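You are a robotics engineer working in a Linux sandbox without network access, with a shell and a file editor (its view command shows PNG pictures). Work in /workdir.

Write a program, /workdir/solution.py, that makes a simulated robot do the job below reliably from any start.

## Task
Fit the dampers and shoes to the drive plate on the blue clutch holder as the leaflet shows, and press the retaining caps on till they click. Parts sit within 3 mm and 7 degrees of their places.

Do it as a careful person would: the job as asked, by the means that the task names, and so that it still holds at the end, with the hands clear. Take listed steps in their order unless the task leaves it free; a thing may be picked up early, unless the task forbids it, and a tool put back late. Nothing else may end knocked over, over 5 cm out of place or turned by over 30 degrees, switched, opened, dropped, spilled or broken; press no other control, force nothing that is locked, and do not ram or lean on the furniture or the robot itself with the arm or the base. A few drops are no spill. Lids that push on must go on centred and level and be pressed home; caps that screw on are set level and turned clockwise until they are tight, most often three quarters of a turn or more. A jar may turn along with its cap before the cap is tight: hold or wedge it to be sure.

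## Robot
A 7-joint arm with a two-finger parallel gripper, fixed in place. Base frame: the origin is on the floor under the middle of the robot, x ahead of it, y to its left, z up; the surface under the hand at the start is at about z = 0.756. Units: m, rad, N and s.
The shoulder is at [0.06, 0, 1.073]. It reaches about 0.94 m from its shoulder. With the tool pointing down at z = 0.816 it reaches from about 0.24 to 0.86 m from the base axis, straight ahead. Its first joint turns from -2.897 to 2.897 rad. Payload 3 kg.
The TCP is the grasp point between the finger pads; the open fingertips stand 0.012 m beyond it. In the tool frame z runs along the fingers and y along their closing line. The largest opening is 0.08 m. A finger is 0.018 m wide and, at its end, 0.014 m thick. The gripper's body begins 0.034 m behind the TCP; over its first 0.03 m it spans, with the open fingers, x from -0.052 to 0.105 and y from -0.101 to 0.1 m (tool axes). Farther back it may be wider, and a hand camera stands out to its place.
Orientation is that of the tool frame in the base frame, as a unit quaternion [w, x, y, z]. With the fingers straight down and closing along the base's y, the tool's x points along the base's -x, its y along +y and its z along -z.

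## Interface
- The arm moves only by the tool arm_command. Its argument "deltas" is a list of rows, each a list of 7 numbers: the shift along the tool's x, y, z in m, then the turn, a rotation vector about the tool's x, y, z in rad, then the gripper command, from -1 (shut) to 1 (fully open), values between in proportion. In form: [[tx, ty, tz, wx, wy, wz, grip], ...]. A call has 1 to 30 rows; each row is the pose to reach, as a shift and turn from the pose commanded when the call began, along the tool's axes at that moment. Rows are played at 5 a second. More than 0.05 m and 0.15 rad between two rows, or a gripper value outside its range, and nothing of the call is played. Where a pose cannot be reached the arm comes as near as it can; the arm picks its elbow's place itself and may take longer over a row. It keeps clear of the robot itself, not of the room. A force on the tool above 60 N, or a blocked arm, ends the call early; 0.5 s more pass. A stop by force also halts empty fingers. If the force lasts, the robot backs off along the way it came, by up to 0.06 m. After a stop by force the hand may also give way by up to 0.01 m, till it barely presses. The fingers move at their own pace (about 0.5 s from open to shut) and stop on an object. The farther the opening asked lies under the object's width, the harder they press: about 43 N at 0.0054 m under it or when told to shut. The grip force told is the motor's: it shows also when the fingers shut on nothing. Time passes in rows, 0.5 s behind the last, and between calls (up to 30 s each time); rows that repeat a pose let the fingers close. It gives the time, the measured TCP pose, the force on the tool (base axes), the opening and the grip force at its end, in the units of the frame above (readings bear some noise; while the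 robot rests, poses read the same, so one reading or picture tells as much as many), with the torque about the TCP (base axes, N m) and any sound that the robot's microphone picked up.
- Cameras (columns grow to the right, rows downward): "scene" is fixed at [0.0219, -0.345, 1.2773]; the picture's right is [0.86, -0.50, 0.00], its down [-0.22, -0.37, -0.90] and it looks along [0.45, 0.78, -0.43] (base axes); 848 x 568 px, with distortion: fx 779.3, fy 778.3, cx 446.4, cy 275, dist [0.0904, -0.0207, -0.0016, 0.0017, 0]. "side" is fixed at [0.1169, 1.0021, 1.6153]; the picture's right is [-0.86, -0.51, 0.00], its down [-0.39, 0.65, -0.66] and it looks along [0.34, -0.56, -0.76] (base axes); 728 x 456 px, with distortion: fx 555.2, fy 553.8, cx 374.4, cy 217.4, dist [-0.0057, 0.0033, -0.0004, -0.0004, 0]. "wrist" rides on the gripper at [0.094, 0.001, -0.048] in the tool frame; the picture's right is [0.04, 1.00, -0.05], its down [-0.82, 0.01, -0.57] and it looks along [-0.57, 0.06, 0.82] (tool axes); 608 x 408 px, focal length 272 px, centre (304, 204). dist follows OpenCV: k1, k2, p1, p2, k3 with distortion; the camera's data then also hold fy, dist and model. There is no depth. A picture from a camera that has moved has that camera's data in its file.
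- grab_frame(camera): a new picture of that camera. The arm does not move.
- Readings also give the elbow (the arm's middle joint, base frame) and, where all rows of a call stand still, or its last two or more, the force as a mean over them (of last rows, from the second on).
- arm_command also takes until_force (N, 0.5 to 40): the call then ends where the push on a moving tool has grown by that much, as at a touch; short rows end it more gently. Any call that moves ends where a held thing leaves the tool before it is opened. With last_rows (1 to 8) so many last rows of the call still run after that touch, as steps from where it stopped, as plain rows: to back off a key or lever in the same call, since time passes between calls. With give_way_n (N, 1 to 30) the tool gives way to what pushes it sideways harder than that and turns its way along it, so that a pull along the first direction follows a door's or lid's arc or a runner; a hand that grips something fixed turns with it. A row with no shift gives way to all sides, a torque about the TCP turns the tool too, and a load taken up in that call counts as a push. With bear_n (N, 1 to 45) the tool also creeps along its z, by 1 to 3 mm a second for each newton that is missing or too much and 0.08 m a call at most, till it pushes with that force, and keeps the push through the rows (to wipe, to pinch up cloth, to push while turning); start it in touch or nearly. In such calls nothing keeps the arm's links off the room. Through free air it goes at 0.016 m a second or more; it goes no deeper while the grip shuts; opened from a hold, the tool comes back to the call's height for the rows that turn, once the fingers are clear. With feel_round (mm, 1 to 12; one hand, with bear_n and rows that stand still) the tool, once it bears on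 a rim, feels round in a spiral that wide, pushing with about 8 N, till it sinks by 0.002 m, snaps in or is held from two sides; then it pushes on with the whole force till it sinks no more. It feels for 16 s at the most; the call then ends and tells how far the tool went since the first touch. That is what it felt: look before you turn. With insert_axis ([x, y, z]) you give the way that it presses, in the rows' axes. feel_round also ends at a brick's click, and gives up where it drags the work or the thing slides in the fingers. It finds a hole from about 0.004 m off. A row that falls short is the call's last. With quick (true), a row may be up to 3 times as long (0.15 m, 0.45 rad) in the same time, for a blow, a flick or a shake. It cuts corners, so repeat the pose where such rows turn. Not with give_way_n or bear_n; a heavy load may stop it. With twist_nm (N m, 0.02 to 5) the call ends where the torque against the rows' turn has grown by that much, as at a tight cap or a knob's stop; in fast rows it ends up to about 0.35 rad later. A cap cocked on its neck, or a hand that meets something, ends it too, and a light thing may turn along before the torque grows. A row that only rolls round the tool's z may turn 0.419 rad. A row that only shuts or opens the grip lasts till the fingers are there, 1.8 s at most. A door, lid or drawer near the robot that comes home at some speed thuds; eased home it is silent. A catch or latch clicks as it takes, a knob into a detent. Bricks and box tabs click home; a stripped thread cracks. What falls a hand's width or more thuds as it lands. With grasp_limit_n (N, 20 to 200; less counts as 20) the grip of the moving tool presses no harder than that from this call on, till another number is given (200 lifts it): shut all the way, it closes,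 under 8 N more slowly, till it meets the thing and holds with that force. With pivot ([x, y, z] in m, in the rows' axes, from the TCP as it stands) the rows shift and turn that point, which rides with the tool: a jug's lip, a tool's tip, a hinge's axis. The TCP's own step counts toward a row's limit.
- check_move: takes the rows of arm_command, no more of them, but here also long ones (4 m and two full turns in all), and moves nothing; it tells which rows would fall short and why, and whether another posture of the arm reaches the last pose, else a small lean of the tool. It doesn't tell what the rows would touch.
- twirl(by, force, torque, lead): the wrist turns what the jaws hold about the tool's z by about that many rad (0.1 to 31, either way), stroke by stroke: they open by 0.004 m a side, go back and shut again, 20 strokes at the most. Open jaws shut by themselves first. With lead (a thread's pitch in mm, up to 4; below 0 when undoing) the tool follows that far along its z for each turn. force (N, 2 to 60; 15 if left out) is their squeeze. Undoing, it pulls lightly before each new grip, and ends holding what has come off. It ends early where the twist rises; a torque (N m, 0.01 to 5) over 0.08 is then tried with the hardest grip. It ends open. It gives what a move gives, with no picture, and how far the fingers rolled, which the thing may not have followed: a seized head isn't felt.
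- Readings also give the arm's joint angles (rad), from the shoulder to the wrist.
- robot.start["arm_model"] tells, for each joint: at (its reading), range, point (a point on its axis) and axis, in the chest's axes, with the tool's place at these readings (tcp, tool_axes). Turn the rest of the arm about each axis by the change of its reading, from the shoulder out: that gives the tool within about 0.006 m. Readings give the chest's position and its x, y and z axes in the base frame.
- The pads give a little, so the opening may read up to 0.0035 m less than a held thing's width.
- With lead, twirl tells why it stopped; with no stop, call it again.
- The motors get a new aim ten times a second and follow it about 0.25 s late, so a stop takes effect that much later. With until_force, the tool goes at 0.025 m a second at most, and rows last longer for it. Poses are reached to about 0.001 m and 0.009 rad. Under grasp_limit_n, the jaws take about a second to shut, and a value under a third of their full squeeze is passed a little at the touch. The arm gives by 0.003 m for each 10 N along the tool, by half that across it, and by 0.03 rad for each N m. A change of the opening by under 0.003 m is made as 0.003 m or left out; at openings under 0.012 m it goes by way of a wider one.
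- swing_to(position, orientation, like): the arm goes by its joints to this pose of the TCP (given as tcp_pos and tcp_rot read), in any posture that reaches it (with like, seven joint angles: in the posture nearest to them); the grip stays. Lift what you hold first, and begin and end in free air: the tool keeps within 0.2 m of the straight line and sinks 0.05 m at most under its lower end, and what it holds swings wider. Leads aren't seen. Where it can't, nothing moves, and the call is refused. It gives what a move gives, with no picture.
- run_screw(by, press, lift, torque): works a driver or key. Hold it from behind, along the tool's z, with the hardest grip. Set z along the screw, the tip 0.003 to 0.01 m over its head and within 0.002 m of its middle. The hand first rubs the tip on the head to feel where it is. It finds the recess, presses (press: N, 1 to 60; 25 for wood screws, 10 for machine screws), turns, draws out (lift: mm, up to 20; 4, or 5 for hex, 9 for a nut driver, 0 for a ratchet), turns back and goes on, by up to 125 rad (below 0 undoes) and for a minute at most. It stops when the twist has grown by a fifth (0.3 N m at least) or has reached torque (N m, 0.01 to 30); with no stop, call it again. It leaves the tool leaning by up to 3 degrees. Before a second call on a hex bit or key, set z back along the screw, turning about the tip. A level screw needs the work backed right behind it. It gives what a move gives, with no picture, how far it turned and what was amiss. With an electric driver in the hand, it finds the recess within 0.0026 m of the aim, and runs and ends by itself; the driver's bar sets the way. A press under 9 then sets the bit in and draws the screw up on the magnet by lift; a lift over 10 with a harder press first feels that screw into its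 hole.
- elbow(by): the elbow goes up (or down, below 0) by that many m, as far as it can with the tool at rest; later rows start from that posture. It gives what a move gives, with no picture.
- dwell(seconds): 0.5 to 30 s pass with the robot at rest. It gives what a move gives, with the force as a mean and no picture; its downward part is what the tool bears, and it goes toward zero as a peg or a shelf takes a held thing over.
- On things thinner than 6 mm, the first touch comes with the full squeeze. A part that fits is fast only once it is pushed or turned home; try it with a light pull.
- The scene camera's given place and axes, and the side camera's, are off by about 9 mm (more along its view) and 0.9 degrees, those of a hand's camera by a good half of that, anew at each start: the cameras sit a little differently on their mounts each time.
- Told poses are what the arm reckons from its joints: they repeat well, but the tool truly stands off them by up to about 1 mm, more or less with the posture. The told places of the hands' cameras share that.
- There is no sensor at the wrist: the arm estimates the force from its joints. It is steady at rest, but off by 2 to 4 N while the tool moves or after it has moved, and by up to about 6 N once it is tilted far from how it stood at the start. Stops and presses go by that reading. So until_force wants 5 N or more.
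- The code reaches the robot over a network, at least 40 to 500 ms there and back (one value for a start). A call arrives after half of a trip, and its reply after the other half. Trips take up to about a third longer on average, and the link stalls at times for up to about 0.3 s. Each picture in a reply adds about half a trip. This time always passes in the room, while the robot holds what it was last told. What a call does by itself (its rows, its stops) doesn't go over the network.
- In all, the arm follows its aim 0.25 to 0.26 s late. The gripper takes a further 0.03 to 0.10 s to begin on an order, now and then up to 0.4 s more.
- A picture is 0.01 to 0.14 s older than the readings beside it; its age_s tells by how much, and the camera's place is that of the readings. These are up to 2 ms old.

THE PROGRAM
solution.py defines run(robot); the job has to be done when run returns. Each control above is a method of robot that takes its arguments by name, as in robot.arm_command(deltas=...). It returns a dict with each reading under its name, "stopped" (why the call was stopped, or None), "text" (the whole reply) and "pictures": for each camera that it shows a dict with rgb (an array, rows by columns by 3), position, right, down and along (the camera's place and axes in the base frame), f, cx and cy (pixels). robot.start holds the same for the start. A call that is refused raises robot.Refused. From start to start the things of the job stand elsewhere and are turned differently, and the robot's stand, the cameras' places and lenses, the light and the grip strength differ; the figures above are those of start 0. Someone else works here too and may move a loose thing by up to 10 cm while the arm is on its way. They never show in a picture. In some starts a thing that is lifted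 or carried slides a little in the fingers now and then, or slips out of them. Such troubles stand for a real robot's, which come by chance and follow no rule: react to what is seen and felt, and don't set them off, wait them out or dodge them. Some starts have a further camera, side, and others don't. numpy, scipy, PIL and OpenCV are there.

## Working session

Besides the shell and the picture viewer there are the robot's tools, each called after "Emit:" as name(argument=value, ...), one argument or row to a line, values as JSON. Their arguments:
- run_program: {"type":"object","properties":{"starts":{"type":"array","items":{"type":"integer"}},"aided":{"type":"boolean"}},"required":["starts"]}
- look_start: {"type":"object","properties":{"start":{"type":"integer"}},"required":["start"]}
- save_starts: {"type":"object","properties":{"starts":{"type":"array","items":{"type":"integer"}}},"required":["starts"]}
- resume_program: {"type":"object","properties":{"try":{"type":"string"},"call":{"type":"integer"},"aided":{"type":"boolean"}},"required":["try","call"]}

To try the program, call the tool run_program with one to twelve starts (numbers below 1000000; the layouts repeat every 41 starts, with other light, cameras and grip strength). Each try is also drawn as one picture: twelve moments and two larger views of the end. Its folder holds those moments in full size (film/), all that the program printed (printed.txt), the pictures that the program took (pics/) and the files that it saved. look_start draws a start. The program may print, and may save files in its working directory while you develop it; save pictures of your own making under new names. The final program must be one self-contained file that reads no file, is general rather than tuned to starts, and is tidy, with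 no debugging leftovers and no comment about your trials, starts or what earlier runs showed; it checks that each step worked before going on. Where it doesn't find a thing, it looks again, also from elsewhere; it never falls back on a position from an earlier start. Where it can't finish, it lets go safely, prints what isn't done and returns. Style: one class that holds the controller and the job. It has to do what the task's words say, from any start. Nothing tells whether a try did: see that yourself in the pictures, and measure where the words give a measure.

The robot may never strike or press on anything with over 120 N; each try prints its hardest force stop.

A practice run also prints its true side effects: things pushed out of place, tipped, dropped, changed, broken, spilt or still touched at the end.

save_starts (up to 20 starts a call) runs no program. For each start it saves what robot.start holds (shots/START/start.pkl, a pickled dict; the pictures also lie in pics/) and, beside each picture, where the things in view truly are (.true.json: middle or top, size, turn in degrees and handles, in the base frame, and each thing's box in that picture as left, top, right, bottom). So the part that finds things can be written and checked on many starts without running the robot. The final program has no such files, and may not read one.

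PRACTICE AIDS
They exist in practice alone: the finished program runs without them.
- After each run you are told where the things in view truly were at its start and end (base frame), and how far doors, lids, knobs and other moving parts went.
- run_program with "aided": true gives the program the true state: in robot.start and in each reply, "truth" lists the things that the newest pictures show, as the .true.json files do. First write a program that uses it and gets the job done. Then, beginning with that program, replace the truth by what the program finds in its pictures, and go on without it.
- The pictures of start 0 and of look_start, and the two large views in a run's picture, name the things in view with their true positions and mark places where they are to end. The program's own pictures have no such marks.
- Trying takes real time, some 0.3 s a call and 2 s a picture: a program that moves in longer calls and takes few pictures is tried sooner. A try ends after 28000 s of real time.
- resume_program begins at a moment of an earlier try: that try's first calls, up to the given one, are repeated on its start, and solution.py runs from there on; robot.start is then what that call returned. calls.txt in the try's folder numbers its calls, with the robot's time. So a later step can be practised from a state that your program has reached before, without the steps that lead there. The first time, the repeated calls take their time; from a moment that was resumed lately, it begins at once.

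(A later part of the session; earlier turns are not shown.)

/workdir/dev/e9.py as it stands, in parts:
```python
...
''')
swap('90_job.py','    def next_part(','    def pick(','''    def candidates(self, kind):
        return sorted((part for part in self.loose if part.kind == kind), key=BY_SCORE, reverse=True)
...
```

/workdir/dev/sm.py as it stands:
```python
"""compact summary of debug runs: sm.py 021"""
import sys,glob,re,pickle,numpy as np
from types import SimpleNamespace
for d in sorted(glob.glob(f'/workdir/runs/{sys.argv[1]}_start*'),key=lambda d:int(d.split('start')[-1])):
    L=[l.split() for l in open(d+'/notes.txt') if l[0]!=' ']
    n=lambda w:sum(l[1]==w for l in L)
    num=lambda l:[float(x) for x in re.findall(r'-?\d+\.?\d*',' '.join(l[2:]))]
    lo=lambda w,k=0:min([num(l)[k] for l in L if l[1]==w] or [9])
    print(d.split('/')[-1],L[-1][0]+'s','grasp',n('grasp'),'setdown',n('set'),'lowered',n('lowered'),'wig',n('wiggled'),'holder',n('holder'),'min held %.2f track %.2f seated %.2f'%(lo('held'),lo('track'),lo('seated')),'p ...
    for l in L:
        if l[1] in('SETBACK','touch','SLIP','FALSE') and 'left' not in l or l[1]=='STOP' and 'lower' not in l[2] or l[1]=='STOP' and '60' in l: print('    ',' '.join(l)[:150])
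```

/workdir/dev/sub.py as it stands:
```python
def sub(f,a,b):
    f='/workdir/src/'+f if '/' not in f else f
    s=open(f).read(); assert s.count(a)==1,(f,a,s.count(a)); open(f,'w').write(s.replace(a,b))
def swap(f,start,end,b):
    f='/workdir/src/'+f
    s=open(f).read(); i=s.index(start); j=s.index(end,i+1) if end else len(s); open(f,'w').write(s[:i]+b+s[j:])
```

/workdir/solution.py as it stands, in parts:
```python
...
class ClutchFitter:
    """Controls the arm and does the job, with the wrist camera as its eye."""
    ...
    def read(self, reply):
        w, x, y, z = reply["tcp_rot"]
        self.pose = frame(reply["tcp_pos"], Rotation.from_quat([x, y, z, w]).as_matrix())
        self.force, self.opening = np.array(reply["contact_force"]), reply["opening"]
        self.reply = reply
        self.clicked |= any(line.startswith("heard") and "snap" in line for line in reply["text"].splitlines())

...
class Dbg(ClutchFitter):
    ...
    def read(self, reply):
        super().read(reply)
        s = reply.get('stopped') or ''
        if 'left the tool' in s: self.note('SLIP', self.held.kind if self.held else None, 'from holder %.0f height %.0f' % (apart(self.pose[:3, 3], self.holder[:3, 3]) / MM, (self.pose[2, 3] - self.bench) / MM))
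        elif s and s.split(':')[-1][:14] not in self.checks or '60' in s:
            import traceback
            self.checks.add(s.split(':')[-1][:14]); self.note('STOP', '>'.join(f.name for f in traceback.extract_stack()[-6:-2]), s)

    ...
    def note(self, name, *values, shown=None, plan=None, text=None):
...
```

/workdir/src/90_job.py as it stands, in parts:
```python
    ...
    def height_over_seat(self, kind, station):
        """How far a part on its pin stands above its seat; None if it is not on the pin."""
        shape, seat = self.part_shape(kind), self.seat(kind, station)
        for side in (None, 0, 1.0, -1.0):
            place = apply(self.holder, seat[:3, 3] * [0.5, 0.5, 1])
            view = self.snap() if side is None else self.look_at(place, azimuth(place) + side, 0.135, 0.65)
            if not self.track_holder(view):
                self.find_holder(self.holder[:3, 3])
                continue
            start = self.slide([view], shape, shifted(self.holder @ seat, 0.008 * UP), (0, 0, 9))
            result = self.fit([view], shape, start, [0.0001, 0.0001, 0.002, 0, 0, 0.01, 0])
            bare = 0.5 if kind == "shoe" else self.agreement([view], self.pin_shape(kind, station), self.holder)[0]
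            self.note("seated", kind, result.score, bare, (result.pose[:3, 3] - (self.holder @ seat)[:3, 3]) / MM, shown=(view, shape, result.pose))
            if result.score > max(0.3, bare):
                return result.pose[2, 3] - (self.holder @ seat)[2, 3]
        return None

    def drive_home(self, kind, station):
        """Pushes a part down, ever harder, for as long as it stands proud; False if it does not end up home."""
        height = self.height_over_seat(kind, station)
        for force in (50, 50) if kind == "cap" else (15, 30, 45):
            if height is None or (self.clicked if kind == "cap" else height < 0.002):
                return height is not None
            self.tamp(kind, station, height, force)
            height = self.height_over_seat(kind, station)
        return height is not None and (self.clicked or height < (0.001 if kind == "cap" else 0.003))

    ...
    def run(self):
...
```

Emit:
run_program(
  starts=[123,130,133,137,139,140,141,153,154,157,160,151],
)

```text
start 123: the program ran to its end; ended at 612 s after 385 calls; force stops 0; side effects: none; picture: runs/031_start123/film.png
truly, at the start (base frame, m): clutch holder middle [0.424, 0.302, 0.788], turned -172.0 degrees; rubber damper middle [0.434, 0.124, 0.773], turned 129.0 degrees; clutch shoe middle [0.34, 0.517, 0.774], turned -133.0 degrees; rubber damper middle [0.403, 0.172, 0.773], turned -38.0 degrees; clutch shoe middle [0.428, 0.512, 0.774], turned -25.0 degrees; rubber damper middle [0.477, 0.105, 0.773], turned 145.0 degrees; clutch shoe middle [0.548, 0.45, 0.764], turned -46.0 degrees; retaining cap middle [0.511, 0.096, 0.772], turned 33.0 degrees; retaining cap middle [0.557, 0.128, 0.772], turned -115.0 degrees; retaining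 cap middle [0.592, 0.127, 0.762], turned -138.0 degrees; shoe board middle [0.416, 0.51, 0.762], turned -84.0 degrees
truly, at the end (base frame, m): clutch holder middle [0.424, 0.303, 0.788], turned -174.0 degrees; rubber damper middle [0.462, 0.294, 0.8], turned 69.0 degrees; clutch shoe middle [0.431, 0.335, 0.801], turned 36.0 degrees; rubber damper middle [0.412, 0.34, 0.8], turned -1.0 degrees; clutch shoe middle [0.449, 0.28, 0.801], turned -84.0 degrees; rubber damper middle [0.398, 0.273, 0.8], turned 150.0 degrees; clutch shoe middle [0.392, 0.292, 0.801], turned 155.0 degrees; retaining cap middle [0.429, 0.26, 0.814], turned 60.0 degrees; retaining cap middle [0.385, 0.319, 0.814], turned -75.0 degrees; retaining cap middle [0.458, 0.328, 0.814], turned -114.0 degrees; damper board middle [0.483, 0.151, 0.762], turned -77.0 degrees; shoe board middle [0.416, 0.51, 0.762], turned -84.0 degrees; broken clip middle [0.603, 0.35, 0.758], turned -93.0 degrees
Setback: the cap is no longer where it was.
All dampers, shoes and caps are fitted.

start 130: the program ran to its end; ended at 731 s after 420 calls; force stops 0; side effects: none; picture: runs/031_start130/film.png
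truly, at the start (base frame, m): clutch holder middle [0.49, 0.369, 0.802], turned -165.0 degrees; rubber damper middle [0.613, 0.26, 0.786], turned 84.0 degrees; clutch shoe middle [0.398, 0.579, 0.788], turned 7.0 degrees; rubber damper middle [0.615, 0.196, 0.786], turned -97.0 degrees; clutch shoe middle [0.528, 0.594, 0.788], turned 136.0 degrees; rubber damper middle [0.561, 0.251, 0.786], turned -28.0 degrees; clutch shoe middle [0.458, 0.489, 0.788], turned -31.0 degrees; retaining cap middle [0.501, 0.191, 0.785], turned -78.0 degrees; retaining cap middle [0.501, 0.146, 0.785], turned -51.0 degrees; retaining cap middle [0.644, 0.234, 0.785], turned 140.0 degrees
truly, at the end (base frame, m): clutch holder middle [0.491, 0.369, 0.802], turned -166.0 degrees; rubber damper middle [0.468, 0.335, 0.815], turned 86.0 degrees; clutch shoe middle [0.46, 0.354, 0.816], turned 164.0 degrees; rubber damper middle [0.473, 0.405, 0.815], turned -41.0 degrees; clutch shoe middle [0.493, 0.404, 0.816], turned 43.0 degrees; rubber damper middle [0.531, 0.366, 0.815], turned -72.0 degrees; clutch shoe middle [0.519, 0.35, 0.816], turned -76.0 degrees; retaining cap middle [0.501, 0.327, 0.829], turned -73.0 degrees; retaining cap middle [0.522, 0.399, 0.829], turned -34.0 degrees; retaining cap middle [0.449, 0.381, 0.829], turned 158.0 degrees; damper board middle [0.567, 0.215, 0.775], turned -80.0 degrees
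Setback: the part slipped out of the fingers.
All dampers, shoes and caps are fitted.

start 133: the program ran to its end; ended at 705 s after 397 calls; force stops 0; side effects: none; picture: runs/031_start133/film.png
truly, at the start (base frame, m): clutch holder middle [0.32, 0.566, 0.798], turned 154.0 degrees; rubber damper middle [0.436, 0.416, 0.783], turned 68.0 degrees; clutch shoe middle [0.16, 0.695, 0.784], turned -146.0 degrees; rubber damper middle [0.469, 0.499, 0.783], turned 124.0 degrees; clutch shoe middle [0.224, 0.723, 0.784], turned -176.0 degrees; rubber damper middle [0.342, 0.435, 0.773], turned 51.0 degrees; clutch shoe middle [0.284, 0.79, 0.784], turned 176.0 degrees; retaining cap middle [0.526, 0.445, 0.782], turned 45.0 degrees; retaining cap middle [0.47, 0.361, 0.782], turned 83.0 degrees; retaining cap middle [0.439, 0.531, 0.772], turned -98.0 degrees; damper board middle [0.463, 0.427, 0.771], turned -41.0 degrees
truly, at the end (base frame, m): clutch holder middle [0.319, 0.565, 0.798], turned 152.0 degrees; rubber damper middle [0.28, 0.555, 0.81], turned 8.0 degrees; clutch shoe middle [0.327, 0.532, 0.811], turned -118.0 degrees; rubber damper middle [0.329, 0.603, 0.81], turned 117.0 degrees; clutch shoe middle [0.343, 0.589, 0.811], turned 2.0 degrees; rubber damper middle [0.346, 0.537, 0.81], turned 86.0 degrees; clutch shoe middle [0.286, 0.574, 0.811], turned 121.0 degrees; retaining cap middle [0.296, 0.601, 0.825], turned 78.0 degrees; retaining cap middle [0.361, 0.567, 0.825], turned 101.0 degrees; retaining cap middle [0.299, 0.527, 0.825], turned -151.0 degrees; damper board middle [0.463, 0.427, 0.771], turned -41.0 degrees
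Setback: the shoe clung to a finger.
All dampers, shoes and caps are fitted.

start 137: the program ran to its end; ended at 527 s after 371 calls; force stops 0; side effects: none; picture: runs/031_start137/film.png
truly, at the start (base frame, m): clutch holder middle [0.35, 0.621, 0.803], turned 112.0 degrees; rubber damper middle [0.492, 0.525, 0.785], turned -79.0 degrees; clutch shoe middle [0.189, 0.787, 0.786], turned -64.0 degrees; rubber damper middle [0.431, 0.474, 0.785], turned -3.0 degrees; clutch shoe middle [0.254, 0.72, 0.786], turned -78.0 degrees; rubber damper middle [0.572, 0.486, 0.785], turned -176.0 degrees; clutch shoe middle [0.335, 0.796, 0.786], turned -11.0 degrees; retaining cap middle [0.506, 0.492, 0.784], turned 27.0 degrees; retaining cap middle [0.456, 0.417, 0.784], turned -133.0 degrees; retaining cap middle [0.481, 0.453, 0.784], turned 148.0 degrees
truly, at the end (base frame, m): clutch holder middle [0.35, 0.621, 0.803], turned 112.0 degrees; rubber damper middle [0.386, 0.645, 0.816], turned -135.0 degrees; clutch shoe middle [0.33, 0.651, 0.817], turned 82.0 degrees; rubber damper middle [0.311, 0.64, 0.816], turned 59.0 degrees; clutch shoe middle [0.387, 0.624, 0.817], turned -38.0 degrees; rubber damper middle [0.353, 0.578, 0.816], turned -148.0 degrees; clutch shoe middle [0.334, 0.588, 0.817], turned -158.0 degrees; retaining cap middle [0.356, 0.667, 0.832], turned 44.0 degrees; retaining cap middle [0.307, 0.603, 0.832], turned -112.0 degrees; retaining cap middle [0.387, 0.592, 0.832], turned 171.0 degrees; damper board middle [0.496, 0.492, 0.773], turned -44.0 degrees
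All dampers, shoes and caps are fitted.

start 139: the program ran to its end; ended at 584 s after 381 calls; force stops 0; side effects: none; picture: runs/031_start139/film.png
truly, at the start (base frame, m): clutch holder middle [0.333, 0.487, 0.788], turned -11.0 degrees; rubber damper middle [0.435, 0.28, 0.775], turned 80.0 degrees; clutch shoe middle [0.109, 0.575, 0.775], turned 59.0 degrees; rubber damper middle [0.303, 0.349, 0.765], turned 162.0 degrees; clutch shoe middle [0.176, 0.656, 0.775], turned -80.0 degrees; rubber damper middle [0.446, 0.334, 0.775], turned -128.0 degrees; clutch shoe middle [0.242, 0.667, 0.775], turned 140.0 degrees; retaining cap middle [0.466, 0.386, 0.774], turned 163.0 degrees; retaining cap middle [0.405, 0.437, 0.764], turned -118.0 degrees; retaining cap middle [0.491, 0.329, 0.774], turned -140.0 degrees; shoe board middle [0.17, 0.652, 0.763], turned -44.0 degrees; damper board middle [0.43, 0.329, 0.764], turned -33.0 degrees
truly, at the end (base frame, m): clutch holder middle [0.333, 0.487, 0.788], turned -10.0 degrees; rubber damper middle [0.3, 0.504, 0.8], turned 156.0 degrees; clutch shoe middle [0.364, 0.487, 0.801], turned -41.0 degrees; rubber damper middle [0.334, 0.449, 0.8], turned 170.0 degrees; clutch shoe middle [0.318, 0.459, 0.801], turned -161.0 degrees; rubber damper middle [0.364, 0.506, 0.8], turned -164.0 degrees; clutch shoe middle [0.317, 0.513, 0.801], turned 79.0 degrees; retaining cap middle [0.295, 0.473, 0.813], turned -175.0 degrees; retaining cap middle [0.363, 0.461, 0.813], turned 174.0 degrees; retaining cap middle [0.34, 0.526, 0.813], turned -117.0 degrees; damper board middle [0.43, 0.329, 0.764], turned -33.0 degrees; broken clip middle [0.475, 0.534, 0.76], turned -72.0 degrees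; shoe board middle [0.17, 0.652, 0.763], turned -44.0 degrees
All dampers, shoes and caps are fitted.

start 140: the program ran to its end; ended at 542 s after 351 calls; force stops 0; side effects: none; picture: runs/031_start140/film.png
truly, at the start (base frame, m): clutch holder middle [0.314, 0.409, 0.792], turned -55.0 degrees; rubber damper middle [0.418, 0.4, 0.776], turned -135.0 degrees; clutch shoe middle [0.148, 0.466, 0.776], turned -55.0 degrees; rubber damper middle [0.438, 0.377, 0.776], turned 11.0 degrees; clutch shoe middle [0.089, 0.564, 0.776], turned -23.0 degrees; rubber damper middle [0.425, 0.259, 0.776], turned 58.0 degrees; clutch shoe middle [0.064, 0.507, 0.776], turned -139.0 degrees; retaining cap middle [0.481, 0.339, 0.775], turned -118.0 degrees; retaining cap middle [0.35, 0.273, 0.775], turned -137.0 degrees; retaining cap middle [0.39, 0.237, 0.775], turned 41.0 degrees; damper board middle [0.426, 0.308, 0.764], turned -29.0 degrees; broken clip middle [0.421, 0.528, 0.76], turned -41.0 degrees
truly, at the end (base frame, m): clutch holder middle [0.313, 0.41, 0.792], turned -56.0 degrees; rubber damper middle [0.284, 0.38, 0.804], turned -151.0 degrees; clutch shoe middle [0.321, 0.444, 0.805], turned 33.0 degrees; rubber damper middle [0.301, 0.45, 0.804], turned -11.0 degrees; clutch shoe middle [0.279, 0.4, 0.805], turned 153.0 degrees; rubber damper middle [0.352, 0.4, 0.804], turned 145.0 degrees; clutch shoe middle [0.338, 0.385, 0.805], turned -87.0 degrees; retaining cap middle [0.273, 0.429, 0.819], turned -91.0 degrees; retaining cap middle [0.35, 0.434, 0.819], turned -122.0 degrees; retaining cap middle [0.316, 0.366, 0.819], turned 52.0 degrees; damper board middle [0.426, 0.308, 0.764], turned -29.0 degrees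; broken clip middle [0.421, 0.528, 0.76], turned -41.0 degrees; shoe board middle [0.155, 0.553, 0.763], turned -37.0 degrees
All dampers, shoes and caps are fitted.

start 141: the program ran to its end; ended at 552 s after 375 calls; force stops 0; side effects: none; picture: runs/031_start141/film.png
truly, at the start (base frame, m): clutch holder middle [0.351, 0.509, 0.79], turned -38.0 degrees; rubber damper middle [0.476, 0.32, 0.775], turned 48.0 degrees; clutch shoe middle [0.138, 0.544, 0.776], turned 91.0 degrees; rubber damper middle [0.453, 0.36, 0.775], turned 15.0 degrees; clutch shoe middle [0.214, 0.607, 0.776], turned 83.0 degrees; rubber damper middle [0.445, 0.256, 0.775], turned 129.0 degrees; clutch shoe middle [0.25, 0.714, 0.776], turned -92.0 degrees; retaining cap middle [0.409, 0.383, 0.765], turned -18.0 degrees; retaining cap middle [0.433, 0.288, 0.774], turned -144.0 degrees; retaining cap middle [0.533, 0.345, 0.774], turned -94.0 degrees; shoe board middle [0.224, 0.613, 0.764], turned -42.0 degrees
truly, at the end (base frame, m): clutch holder middle [0.351, 0.51, 0.79], turned -37.0 degrees; rubber damper middle [0.33, 0.541, 0.802], turned 94.0 degrees; clutch shoe middle [0.349, 0.541, 0.803], turned 52.0 degrees; rubber damper middle [0.335, 0.475, 0.802], turned 12.0 degrees; clutch shoe middle [0.379, 0.496, 0.803], turned -66.0 degrees; rubber damper middle [0.389, 0.513, 0.802], turned 42.0 degrees; clutch shoe middle [0.324, 0.492, 0.803], turned 172.0 degrees; retaining cap middle [0.311, 0.515, 0.816], turned 59.0 degrees; retaining cap middle [0.376, 0.542, 0.816], turned -129.0 degrees; retaining cap middle [0.367, 0.472, 0.816], turned -78.0 degrees; damper board middle [0.486, 0.304, 0.764], turned -11.0 degrees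; shoe board middle [0.224, 0.613, 0.764], turned -42.0 degrees; broken clip middle [0.485, 0.51, 0.761], turned -8.0 degrees
All dampers, shoes and caps are fitted.

start 153: the program ran to its end; ended at 565 s after 358 calls; force stops 0; side effects: none; picture: runs/031_start153/film.png
truly, at the start (base frame, m): clutch holder middle [0.142, 0.499, 0.782], turned 77.0 degrees; rubber damper middle [0.288, 0.39, 0.767], turned 34.0 degrees; clutch shoe middle [0.017, 0.567, 0.764], turned -29.0 degrees; rubber damper middle [0.343, 0.482, 0.767], turned 17.0 degrees; clutch shoe middle [0.104, 0.707, 0.767], turned -62.0 degrees; rubber damper middle [0.308, 0.455, 0.767], turned -124.0 degrees; clutch shoe middle [0.03, 0.766, 0.767], turned 21.0 degrees; retaining cap middle [0.238, 0.382, 0.766], turned -34.0 degrees; retaining cap middle [0.249, 0.442, 0.766], turned 177.0 degrees; retaining cap middle [0.391, 0.498, 0.755], turned 178.0 degrees; damper board middle [0.277, 0.437, 0.755], turned -22.0 degrees; broken clip middle [0.27, 0.679, 0.752], turned -61.0 degrees
truly, at the end (base frame, m): clutch holder middle [0.143, 0.5, 0.782], turned 76.0 degrees; rubber damper middle [0.183, 0.499, 0.794], turned 111.0 degrees; clutch shoe middle [0.171, 0.482, 0.796], turned -75.0 degrees; rubber damper middle [0.124, 0.536, 0.794], turned 33.0 degrees; clutch shoe middle [0.112, 0.485, 0.796], turned 165.0 degrees; rubber damper middle [0.121, 0.467, 0.794], turned -152.0 degrees; clutch shoe middle [0.144, 0.535, 0.796], turned 45.0 degrees; retaining cap middle [0.101, 0.511, 0.809], turned -14.0 degrees; retaining cap middle [0.154, 0.459, 0.809], turned -168.0 degrees; retaining cap middle [0.173, 0.531, 0.809], turned -161.0 degrees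; damper board middle [0.277, 0.437, 0.755], turned -22.0 degrees; shoe board middle [0.003, 0.683, 0.755], turned -40.0 degrees; broken clip middle [0.27, 0.679, 0.752], turned -61.0 degrees
All dampers, shoes and caps are fitted.

start 154: the program ran to its end; ended at 656 s after 412 calls; force stops 0; side effects: none; picture: runs/031_start154/film.png
truly, at the start (base frame, m): clutch holder middle [0.58, 0.038, 0.797], turned 80.0 degrees; rubber damper middle [0.627, -0.093, 0.782], turned 152.0 degrees; clutch shoe middle [0.534, 0.302, 0.778], turned -50.0 degrees; rubber damper middle [0.536, -0.086, 0.782], turned -148.0 degrees; clutch shoe middle [0.641, 0.259, 0.784], turned 94.0 degrees; rubber damper middle [0.624, -0.175, 0.773], turned -53.0 degrees; clutch shoe middle [0.753, 0.204, 0.78], turned 115.0 degrees; retaining cap middle [0.67, -0.175, 0.772], turned 80.0 degrees; retaining cap middle [0.516, -0.164, 0.772], turned -80.0 degrees; retaining cap middle [0.586, -0.125, 0.781], turned -31.0 degrees; shoe board middle [0.646, 0.237, 0.772], turned -100.0 degrees
truly, at the end (base frame, m): clutch holder middle [0.582, 0.038, 0.797], turned 79.0 degrees; rubber damper middle [0.62, 0.038, 0.809], turned 137.0 degrees; clutch shoe middle [0.554, 0.021, 0.81], turned 168.0 degrees; rubber damper middle [0.562, 0.071, 0.809], turned -56.0 degrees; clutch shoe middle [0.61, 0.022, 0.81], turned -73.0 degrees; rubber damper middle [0.563, 0.005, 0.809], turned 14.0 degrees; clutch shoe middle [0.581, 0.07, 0.81], turned 48.0 degrees; retaining cap middle [0.594, -0.001, 0.823], turned 104.0 degrees; retaining cap middle [0.542, 0.046, 0.823], turned -91.0 degrees; retaining cap middle [0.608, 0.068, 0.823], turned -12.0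 degrees; damper board middle [0.597, -0.095, 0.771], turned -75.0 degrees; shoe board middle [0.643, 0.237, 0.772], turned -100.0 degrees; broken clip middle [0.761, -0.012, 0.769], turned -63.0 degrees
Setback: the part slipped out of the fingers.
All dampers, shoes and caps are fitted.

start 157: the program ran to its end; ended at 763 s after 413 calls; force stops 0; side effects: none; picture: runs/031_start157/film.png
truly, at the start (base frame, m): clutch holder middle [0.447, 0.3, 0.789], turned 149.0 degrees; rubber damper middle [0.504, 0.062, 0.774], turned -79.0 degrees; clutch shoe middle [0.391, 0.437, 0.776], turned 100.0 degrees; rubber damper middle [0.53, 0.18, 0.774], turned -98.0 degrees; clutch shoe middle [0.497, 0.449, 0.776], turned 16.0 degrees; rubber damper middle [0.575, 0.165, 0.774], turned -74.0 degrees; clutch shoe middle [0.557, 0.523, 0.776], turned 35.0 degrees; retaining cap middle [0.556, 0.125, 0.773], turned 60.0 degrees; retaining cap middle [0.616, 0.065, 0.764], turned -1.0 degrees; retaining cap middle [0.429, 0.135, 0.764], turned 176.0 degrees; shoe board middle [0.482, 0.452, 0.764], turned -83.0 degrees; damper board middle [0.547, 0.141, 0.763], turned -62.0 degrees; broken clip middle [0.662, 0.264, 0.76], turned -120.0 degrees
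truly, at the end (base frame, m): clutch holder middle [0.45, 0.3, 0.789], turned 150.0 degrees; rubber damper middle [0.413, 0.292, 0.8], turned -106.0 degrees; clutch shoe middle [0.457, 0.269, 0.801], turned -120.0 degrees; rubber damper middle [0.475, 0.273, 0.8], turned -33.0 degrees; clutch shoe middle [0.473, 0.321, 0.801], turned 1.0 degrees; rubber damper middle [0.461, 0.336, 0.8], turned -51.0 degrees; clutch shoe middle [0.419, 0.31, 0.801], turned 119.0 degrees; retaining cap middle [0.491, 0.301, 0.814], turned 77.0 degrees; retaining cap middle [0.43, 0.265, 0.814], turned 19.0 degrees; retaining cap middle [0.429, 0.335, 0.814], turned -96.0 degrees; damper board middle [0.547, 0.141, 0.763], turned -62.0 degrees; shoe board middle [0.482, 0.452, 0.764], turned -83.0 degrees; broken clip middle [0.662, 0.264, 0.76], turned -120.0 degrees
All dampers, shoes and caps are fitted.

start 160: the program ran to its end; ended at 626 s after 376 calls; force stops 0; side effects: none; picture: runs/031_start160/film.png
truly, at the start (base frame, m): clutch holder middle [0.225, 0.637, 0.785], turned -11.0 degrees; rubber damper middle [0.381, 0.521, 0.771], turned 98.0 degrees; clutch shoe middle [0.086, 0.652, 0.773], turned -124.0 degrees; rubber damper middle [0.399, 0.646, 0.771], turned 2.0 degrees; clutch shoe middle [0.089, 0.717, 0.773], turned -58.0 degrees; rubber damper middle [0.328, 0.542, 0.771], turned 42.0 degrees; clutch shoe middle [0.105, 0.816, 0.773], turned -121.0 degrees; retaining cap middle [0.435, 0.569, 0.77], turned -68.0 degrees; retaining cap middle [0.46, 0.593, 0.77], turned 133.0 degrees; retaining cap middle [0.383, 0.445, 0.76], turned -163.0 degrees; shoe board middle [0.1, 0.733, 0.76], turned -7.0 degrees
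truly, at the end (base frame, m): clutch holder middle [0.226, 0.639, 0.785], turned -11.0 degrees; rubber damper middle [0.259, 0.658, 0.797], turned 50.0 degrees; clutch shoe middle [0.209, 0.667, 0.798], turned 78.0 degrees; rubber damper middle [0.227, 0.601, 0.797], turned 5.0 degrees; clutch shoe middle [0.258, 0.639, 0.798], turned -41.0 degrees; rubber damper middle [0.193, 0.658, 0.797], turned 83.0 degrees; clutch shoe middle [0.21, 0.61, 0.798], turned -162.0 degrees; retaining cap middle [0.257, 0.612, 0.811], turned -46.0 degrees; retaining cap middle [0.234, 0.679, 0.811], turned 152.0 degrees; retaining cap middle [0.188, 0.626, 0.811], turned -135.0 degrees; damper board middle [0.397, 0.564, 0.76], turned -27.0 degrees
All dampers, shoes and caps are fitted.

start 151: the program ran to its end; ended at 613 s after 393 calls; force stops 0; side effects: none; picture: runs/031_start151/film.png
truly, at the start (base frame, m): clutch holder middle [0.684, 0.178, 0.791], turned -33.0 degrees; rubber damper middle [0.69, -0.029, 0.774], turned 165.0 degrees; clutch shoe middle [0.606, 0.486, 0.773], turned -98.0 degrees; rubber damper middle [0.582, 0.022, 0.774], turned 130.0 degrees; clutch shoe middle [0.731, 0.402, 0.774], turned 131.0 degrees; rubber damper middle [0.634, 0.036, 0.774], turned 123.0 degrees; clutch shoe middle [0.822, 0.463, 0.774], turned -100.0 degrees; retaining cap middle [0.754, -0.03, 0.763], turned 112.0 degrees; retaining cap middle [0.599, -0.009, 0.773], turned -102.0 degrees; retaining cap middle [0.594, 0.05, 0.773], turned -174.0 degrees
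truly, at the end (base frame, m): clutch holder middle [0.684, 0.178, 0.791], turned -33.0 degrees; rubber damper middle [0.669, 0.138, 0.805], turned -162.0 degrees; clutch shoe middle [0.718, 0.165, 0.806], turned -64.0 degrees; rubber damper middle [0.727, 0.184, 0.805], turned 42.0 degrees; clutch shoe middle [0.679, 0.213, 0.806], turned 57.0 degrees; rubber damper middle [0.657, 0.212, 0.805], turned -155.0 degrees; clutch shoe middle [0.656, 0.156, 0.806], turned 177.0 degrees; retaining cap middle [0.705, 0.137, 0.82], turned 145.0 degrees; retaining cap middle [0.71, 0.217, 0.82], turned -91.0 degrees; retaining cap middle [0.638, 0.181, 0.82], turned -164.0 degrees; damper board middle [0.665, 0.017, 0.762], turned -108.0 degrees
All dampers, shoes and caps are fitted.
```

```bash
cd /workdir; python dev/sm.py 031; grep -B12 -A14 "SETBACK the shoe clung" runs/031_start133/notes.txt | cut -c1-130; cat runs/03[01]*/notes.txt | grep "seated" | awk '{print $3,$4,$5}' | sort -k1,1 -k2,2n | awk '{n[$1]++; if(n[$1]<=5) print}'
```

```text
031_start123 607s grasp 10 setdown 0 lowered 12 wig 3 holder 1 min held 0.60 track 0.57 seated 0.40 press [('T', 7), ('T', 8), ('T', 4)]
     489 SETBACK the cap is no longer where it was
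031_start130 724s grasp 10 setdown 0 lowered 10 wig 1 holder 2 min held 0.62 track 0.69 seated 0.41 press [('T', 41), ('T', 25), ('T', 31)]
     266 SLIP shoe from holder 37 height 115
     266 SETBACK the part slipped out of the fingers
031_start133 698s grasp 10 setdown 1 lowered 13 wig 3 holder 1 min held 0.51 track 0.61 seated 0.40 press [('T', 15), ('T', 16), ('T', 13)]
     361 SETBACK the shoe clung to a finger
     374 touch [ 0.4 -0. 5.2] [-0.4 -1.5 0.9]
031_start137 521s grasp 10 setdown 1 lowered 9 wig 0 holder 1 min held 0.52 track 0.70 seated 0.47 press [('T', 20), ('T', 21), ('T', 23)]
031_start139 578s grasp 9 setdown 0 lowered 17 wig 7 holder 1 min held 0.55 track 0.69 seated 0.44 press [('T', 16), ('T', 24), ('T', 19)]
031_start140 536s grasp 9 setdown 0 lowered 12 wig 3 holder 1 min held 0.59 track 0.66 seated 0.53 press [('T', 15), ('T', 11), ('T', 11)]
031_start141 546s grasp 9 setdown 0 lowered 12 wig 3 holder 1 min held 0.55 track 0.56 seated 0.46 press [('T', 34), ('T', 34), ('T', 34)]
031_start151 606s grasp 10 setdown 1 lowered 13 wig 4 holder 1 min held 0.57 track 0.72 seated 0.50 press [('T', 30), ('T', 17), ('T', 23)]
031_start153 559s grasp 9 setdown 0 lowered 12 wig 3 holder 1 min held 0.58 track 0.66 seated 0.38 press [('T', 27), ('T', 21), ('T', 24)]
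031_start154 650s grasp 10 setdown 1 lowered 11 wig 2 holder 1 min held 0.62 track 0.60 seated 0.40 press [('T', 34), ('T', 37), ('T', 31)]
     372 SLIP shoe from holder 366 height 115
     372 SETBACK the part slipped out of the fingers
031_start157 757s grasp 11 setdown 2 lowered 14 wig 5 holder 1 min held 0.46 track 0.67 seated 0.40 press [('T', 10), ('T', 13), ('T', 20)]
031_start160 619s grasp 9 setdown 0 lowered 10 wig 1 holder 1 min held 0.51 track 0.61 seated 0.35 press [('T', 39), ('T', 43), ('T', 44)]
321 hover 0.90 [-0.4  0.2  0. ] #49
327 grip 26.90 27.13 [-0.7 -0.2  0.3]
330 held 0.90 [4.7 4.9 7.5] [ 0.3 -0.2 -0. ] 26.90 #50
341 held 0.80 [5.  5.  7.4] [ 0.1  0.4 -0.3] 26.80 #51
341 track 0.79 [ 0.8 -0.1  0. ] -0.70 #51
341 pin 0.75 [-1.  -0.6 -0. ] #51
343 held 0.81 [5.  5.  7.5] [ 0. -0.  0.] 26.80 #52
343 track 0.78 [-0.1  0.2  0. ] -0.10 #52
343 pin 0.73 [-0.9 -0.6  0. ] #52
353 felt [0.3 0.2 5.1] [-0.1 -1.  -1.1]
354 lowered [ 0.7 -0.4  5.8] 22.74 [ 0.1 -2.  -0.4]
361 released 27.10
361 SETBACK the shoe clung to a finger
363 set down -0.32 -0.32 [0.577 0.314 0.783] [ 0.5 -0.1 -0. ] 1.00
372 felt [1.1 0.6 4.6] [ 0.1 -0.9  0.9]
374 felt [ 0.6 -0.2  4.4] [-0.4 -1.5  0.9]
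374 touch [ 0.4 -0.   5.2] [-0.4 -1.5  0.9]
383 released 0.00
391 examine shoe 0.80 [0.569 0.319 0.774] 0.28 #54
391 grasp 0.02 0.02 [-6.3 -0.  -0.3] True
396 hover 0.84 [ 0.2 -0.1  0. ] #55
402 grip 26.80 27.13 [0.3 0.8 0. ]
406 held 0.87 [0.8 4.9 7.3] [-0.6 -0.1 -0.1] 27.10 #56
414 held 0.79 [1.3 4.8 7.1] [0.4 0.4 0. ] 27.10 #57
414 track 0.76 [-1.2 -1.5  0. ] 0.53 #57
414 pin 0.75 [-0.6 -0.2  0. ] #57
416 held 0.80 [1.2 4.8 7.1] [ 0. -0.  0.] 27.10 #58
cap 0.65 -0.14
cap 0.66 -0.15
cap 0.67 -0.14
cap 0.69 -0.03
cap 0.69 -0.22
damper 0.32 0.10
damper 0.35 0.08
damper 0.38 0.14
damper 0.38 0.14
damper 0.40 0.07
shoe 0.46 0.50
shoe 0.66 0.50
shoe 0.67 0.50
shoe 0.72 0.50
shoe 0.72 0.50
```

View /workdir/runs/031_start133/film.png

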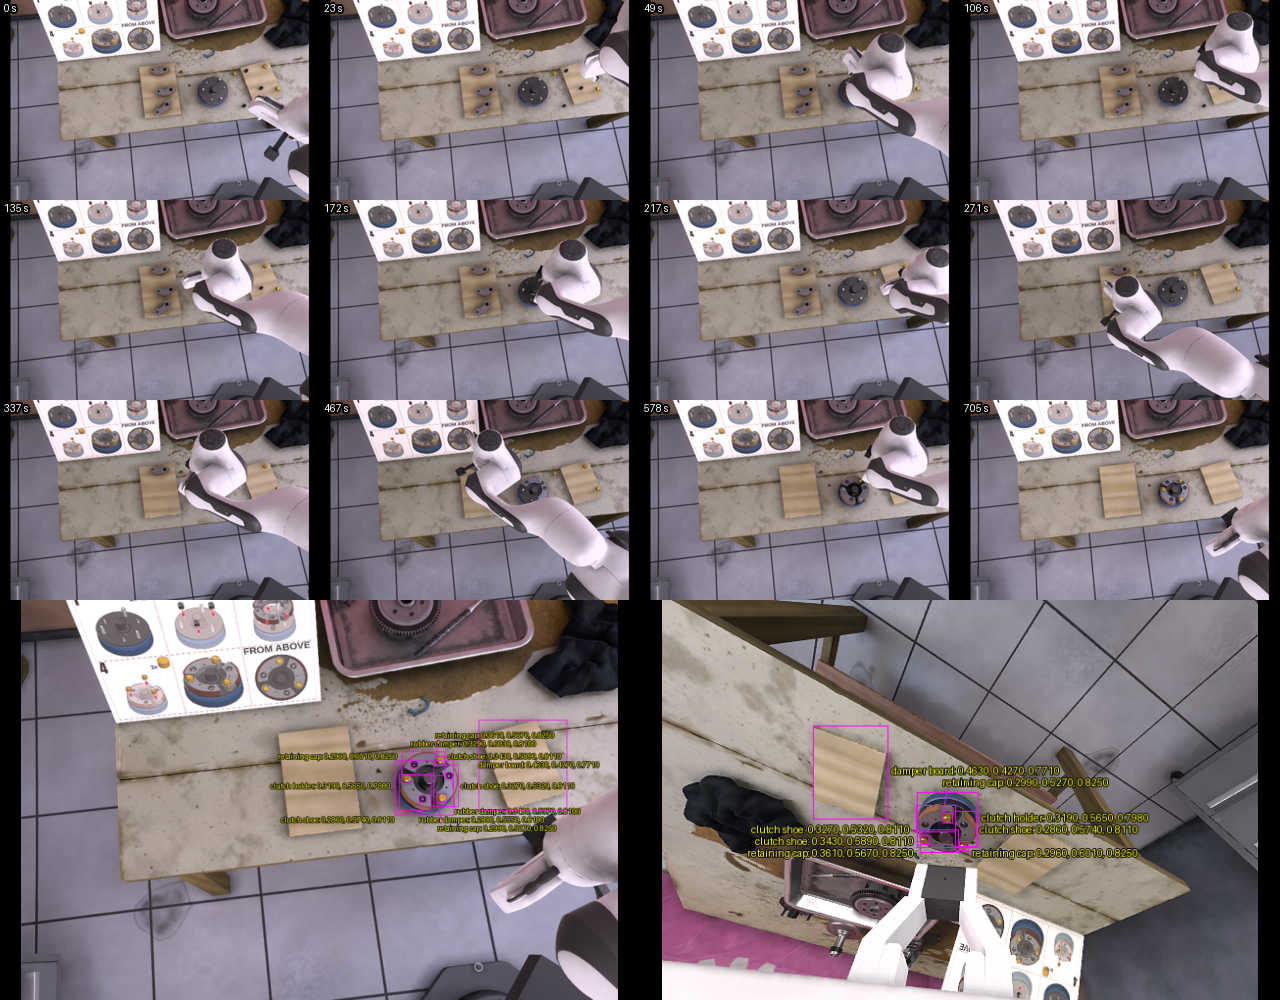

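```bash
cd /workdir; python - <<'EOF'
import cv2,glob,numpy as np,json
sift=cv2.SIFT_create(3000)
def scene(s): return cv2.imread(sorted(glob.glob(f'shots/{s}/pics/*scene.png'))[0])
film=cv2.imread('runs/031_start133/film.png')
ims={s:scene(s) for s in range(41)}
def leaf(im):
    m=cv2.morphologyEx((im.min(2)>215).astype(np.uint8),cv2.MORPH_CLOSE,np.ones((9,9)))
    n,l,st,_=cv2.connectedComponentsWithStats(m); k=1+st[1:,4].argmax() if n>1 else 0
    x,y,w,h=st[k,:4]; return im[y:y+h,x:x+w]
t=[]
for s,im in ims.items():
    c=cv2.resize(leaf(im),(240,150),interpolation=cv2.INTER_AREA); cv2.putText(c,str(s),(2,145),0,.5,(255,0,255),2); t.append(c)
t+=[t[0]*0]*(-len(t)%7)
cv2.imwrite('dev/o.png',np.vstack([np.hstack(t[i:i+7]) for i in range(0,len(t),7)]))
EOF
```

```text
(no output)
```

View /workdir/dev/o.png

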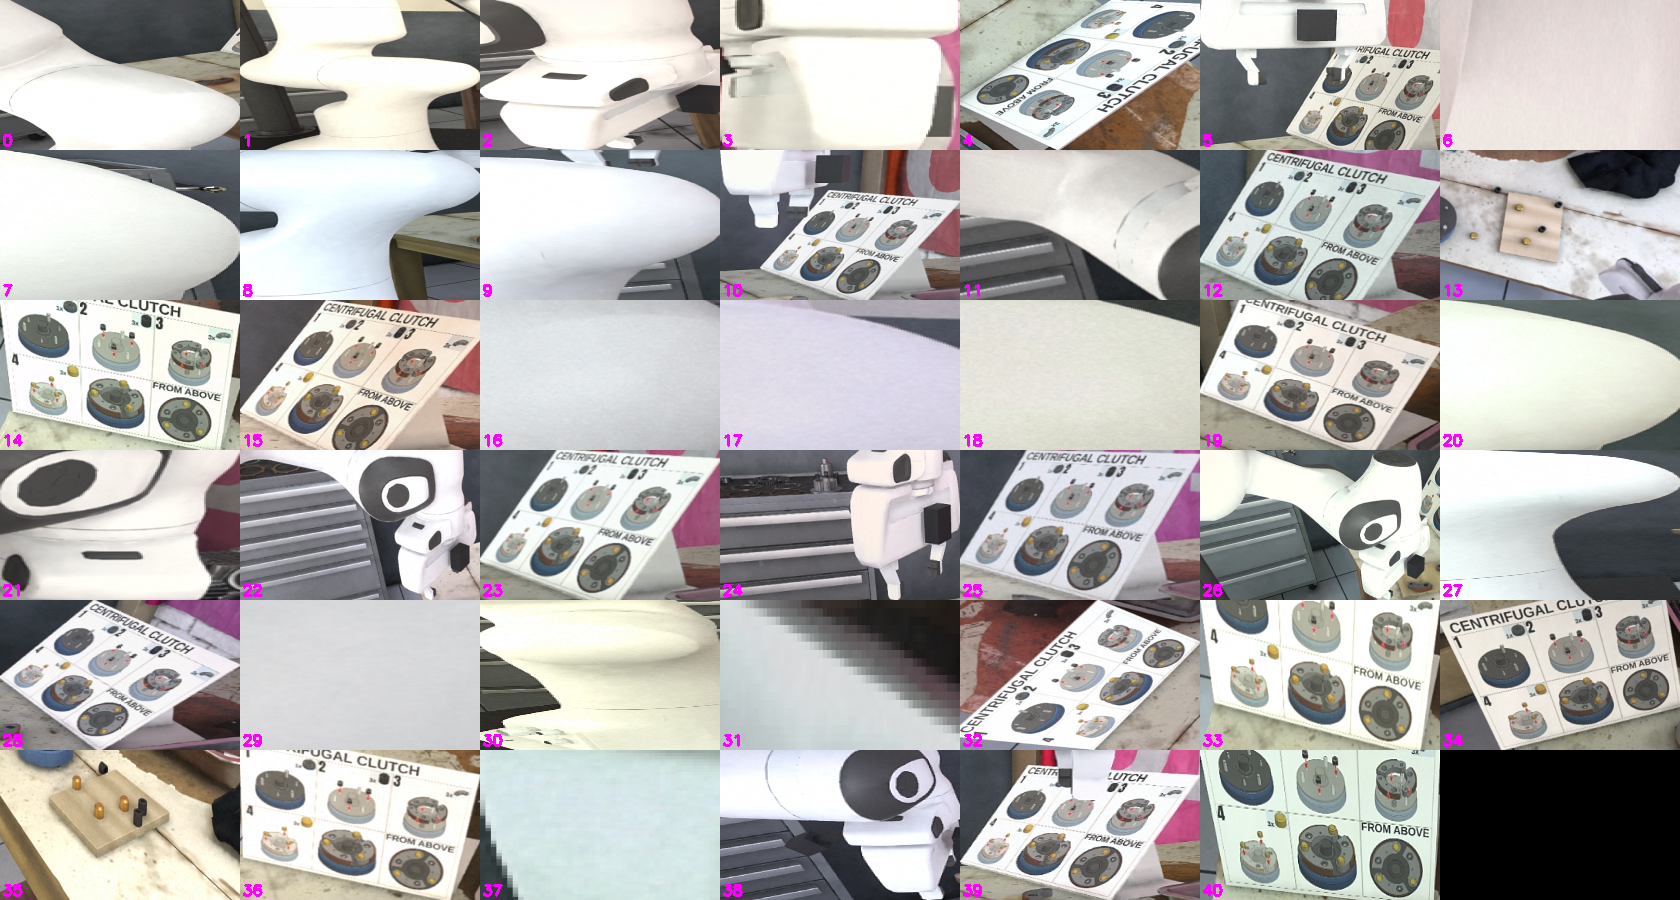

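```bash
cd /workdir/dev; python - <<'EOF'
from sub import *
sub('90_job.py','result.score > max(0.3, bare)','result.score > max(0.25, bare)')
sub('90_job.py','for force in (50, 50) if','for force in (50, 54) if')
EOF
cat > final.py <<'EOF'
"""builds the final solution.py from src without the debug notes"""
import glob,re
code=''.join(open(f).read() for f in sorted(glob.glob('/workdir/src/*.py')))
code=''.join(l for l in code.splitlines(True) if not re.match(r'\s*(self\.note\(|option\.total = )',l))
code+='\n\ndef run(robot):\n    ClutchFitter(robot).run()\n'
compile(code,'solution.py','exec'); assert 'note(' not in code
open('/workdir/solution.py','w').write(code)
for i,l in enumerate(code.splitlines(),1):
    if len(l)>120: print(i,len(l),l)
print(len(code.splitlines()),'lines')
EOF
python final.py; python -m pyflakes ../solution.py 2>&1 | head
```

```text
364 122             lines = [line for z in faces for line in [*self.shoe_outline(z), arc(SHOE.lining, abs(z - 1), span=(20, 91))]]
374 122             rings, solid = [arc(5.2, 0), arc(radius, 0), *(arc(*step) for step in profile[1:])], (0, 0, 0, height, radius)
384 121             profile = [(pin.radius, PLATE.top), (pin.radius, pin.top - pin.chamfer), (pin.radius - pin.chamfer, pin.top)]
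601 121         return Record(pose=pose, factor=factor, score=self.agreement(views, shape, frame(pose[:3, 3], pose * factor))[0])
652 121                        for yaw in np.radians(np.arange(0, 360, 12)) for floor in (0, BOARD) if not self.on_holder(place)]
700 121         for swing, lean, lower, back in itertools.product((0, 0.5, 1), (0, 0.3, 0.55), (0, 0.25, 0.45), (0, 0.03, 0.07)):
712 128         stops = ((-1.5, 0.16, 0.5), (-0.7, 0.19, 0.25), (0, 0.18, 0.75), (0.8, 0.17, 0.6), (1.6, 0.18, 0.25), (2.4, 0.16, 0.45))
943 128         return apply(self.holder, np.vstack([np.vstack(rings) * self.scale * MM, self.surface(self.holder_shape(self.fitted))]))
962 127         return norm(self.wrist(pose) - SHOULDER) < WRIST_REACH and WRIST_TURN[0] < self.station_of_arm(pose)[3] < WRIST_TURN[1]
1007 124         return np.array([azimuth(place), apart(place), place[2], wrap(yaw - azimuth(place) - middle) + middle, pitch, roll])
1017 121                 count = int(np.ceil(max(norm((b - a)[:3] * [a[1], 1, 1]) / 0.03, abs(b - a)[[0, 3, 4, 5]].sum() / 0.11)))
1068 125                 yield Record(pose=frame(centre - rotation @ [x, 0, z], rotation), ready=ready, away=UP, gap=gap, spare=0.003,
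1218 125         self.held = Record(kind=part.kind, grip=inv(self.pose) @ seen.pose, ready=grasp.ready, opening=self.opening, tries=0)
1246 125             starts = [self.slide([view], shape, view.tool @ frame(rotation=turn([0, pitch, 0])) @ held.grip, (4, 1, 4), axes)
1337 122         pin = self.fit([view], self.pin_shape(kind, plan.station), self.holder, [0.0007, 0.0007, 0, 0, 0, 0, 0], FINE[1:])
1451 122         obstacles = obstacles[(apart(obstacles[:, :3], place) > 0.009) & (obstacles[:, 2] > place[2] - FINGERTIP + 0.001)]
1513 lines
python3.13: No module named pyflakes
```

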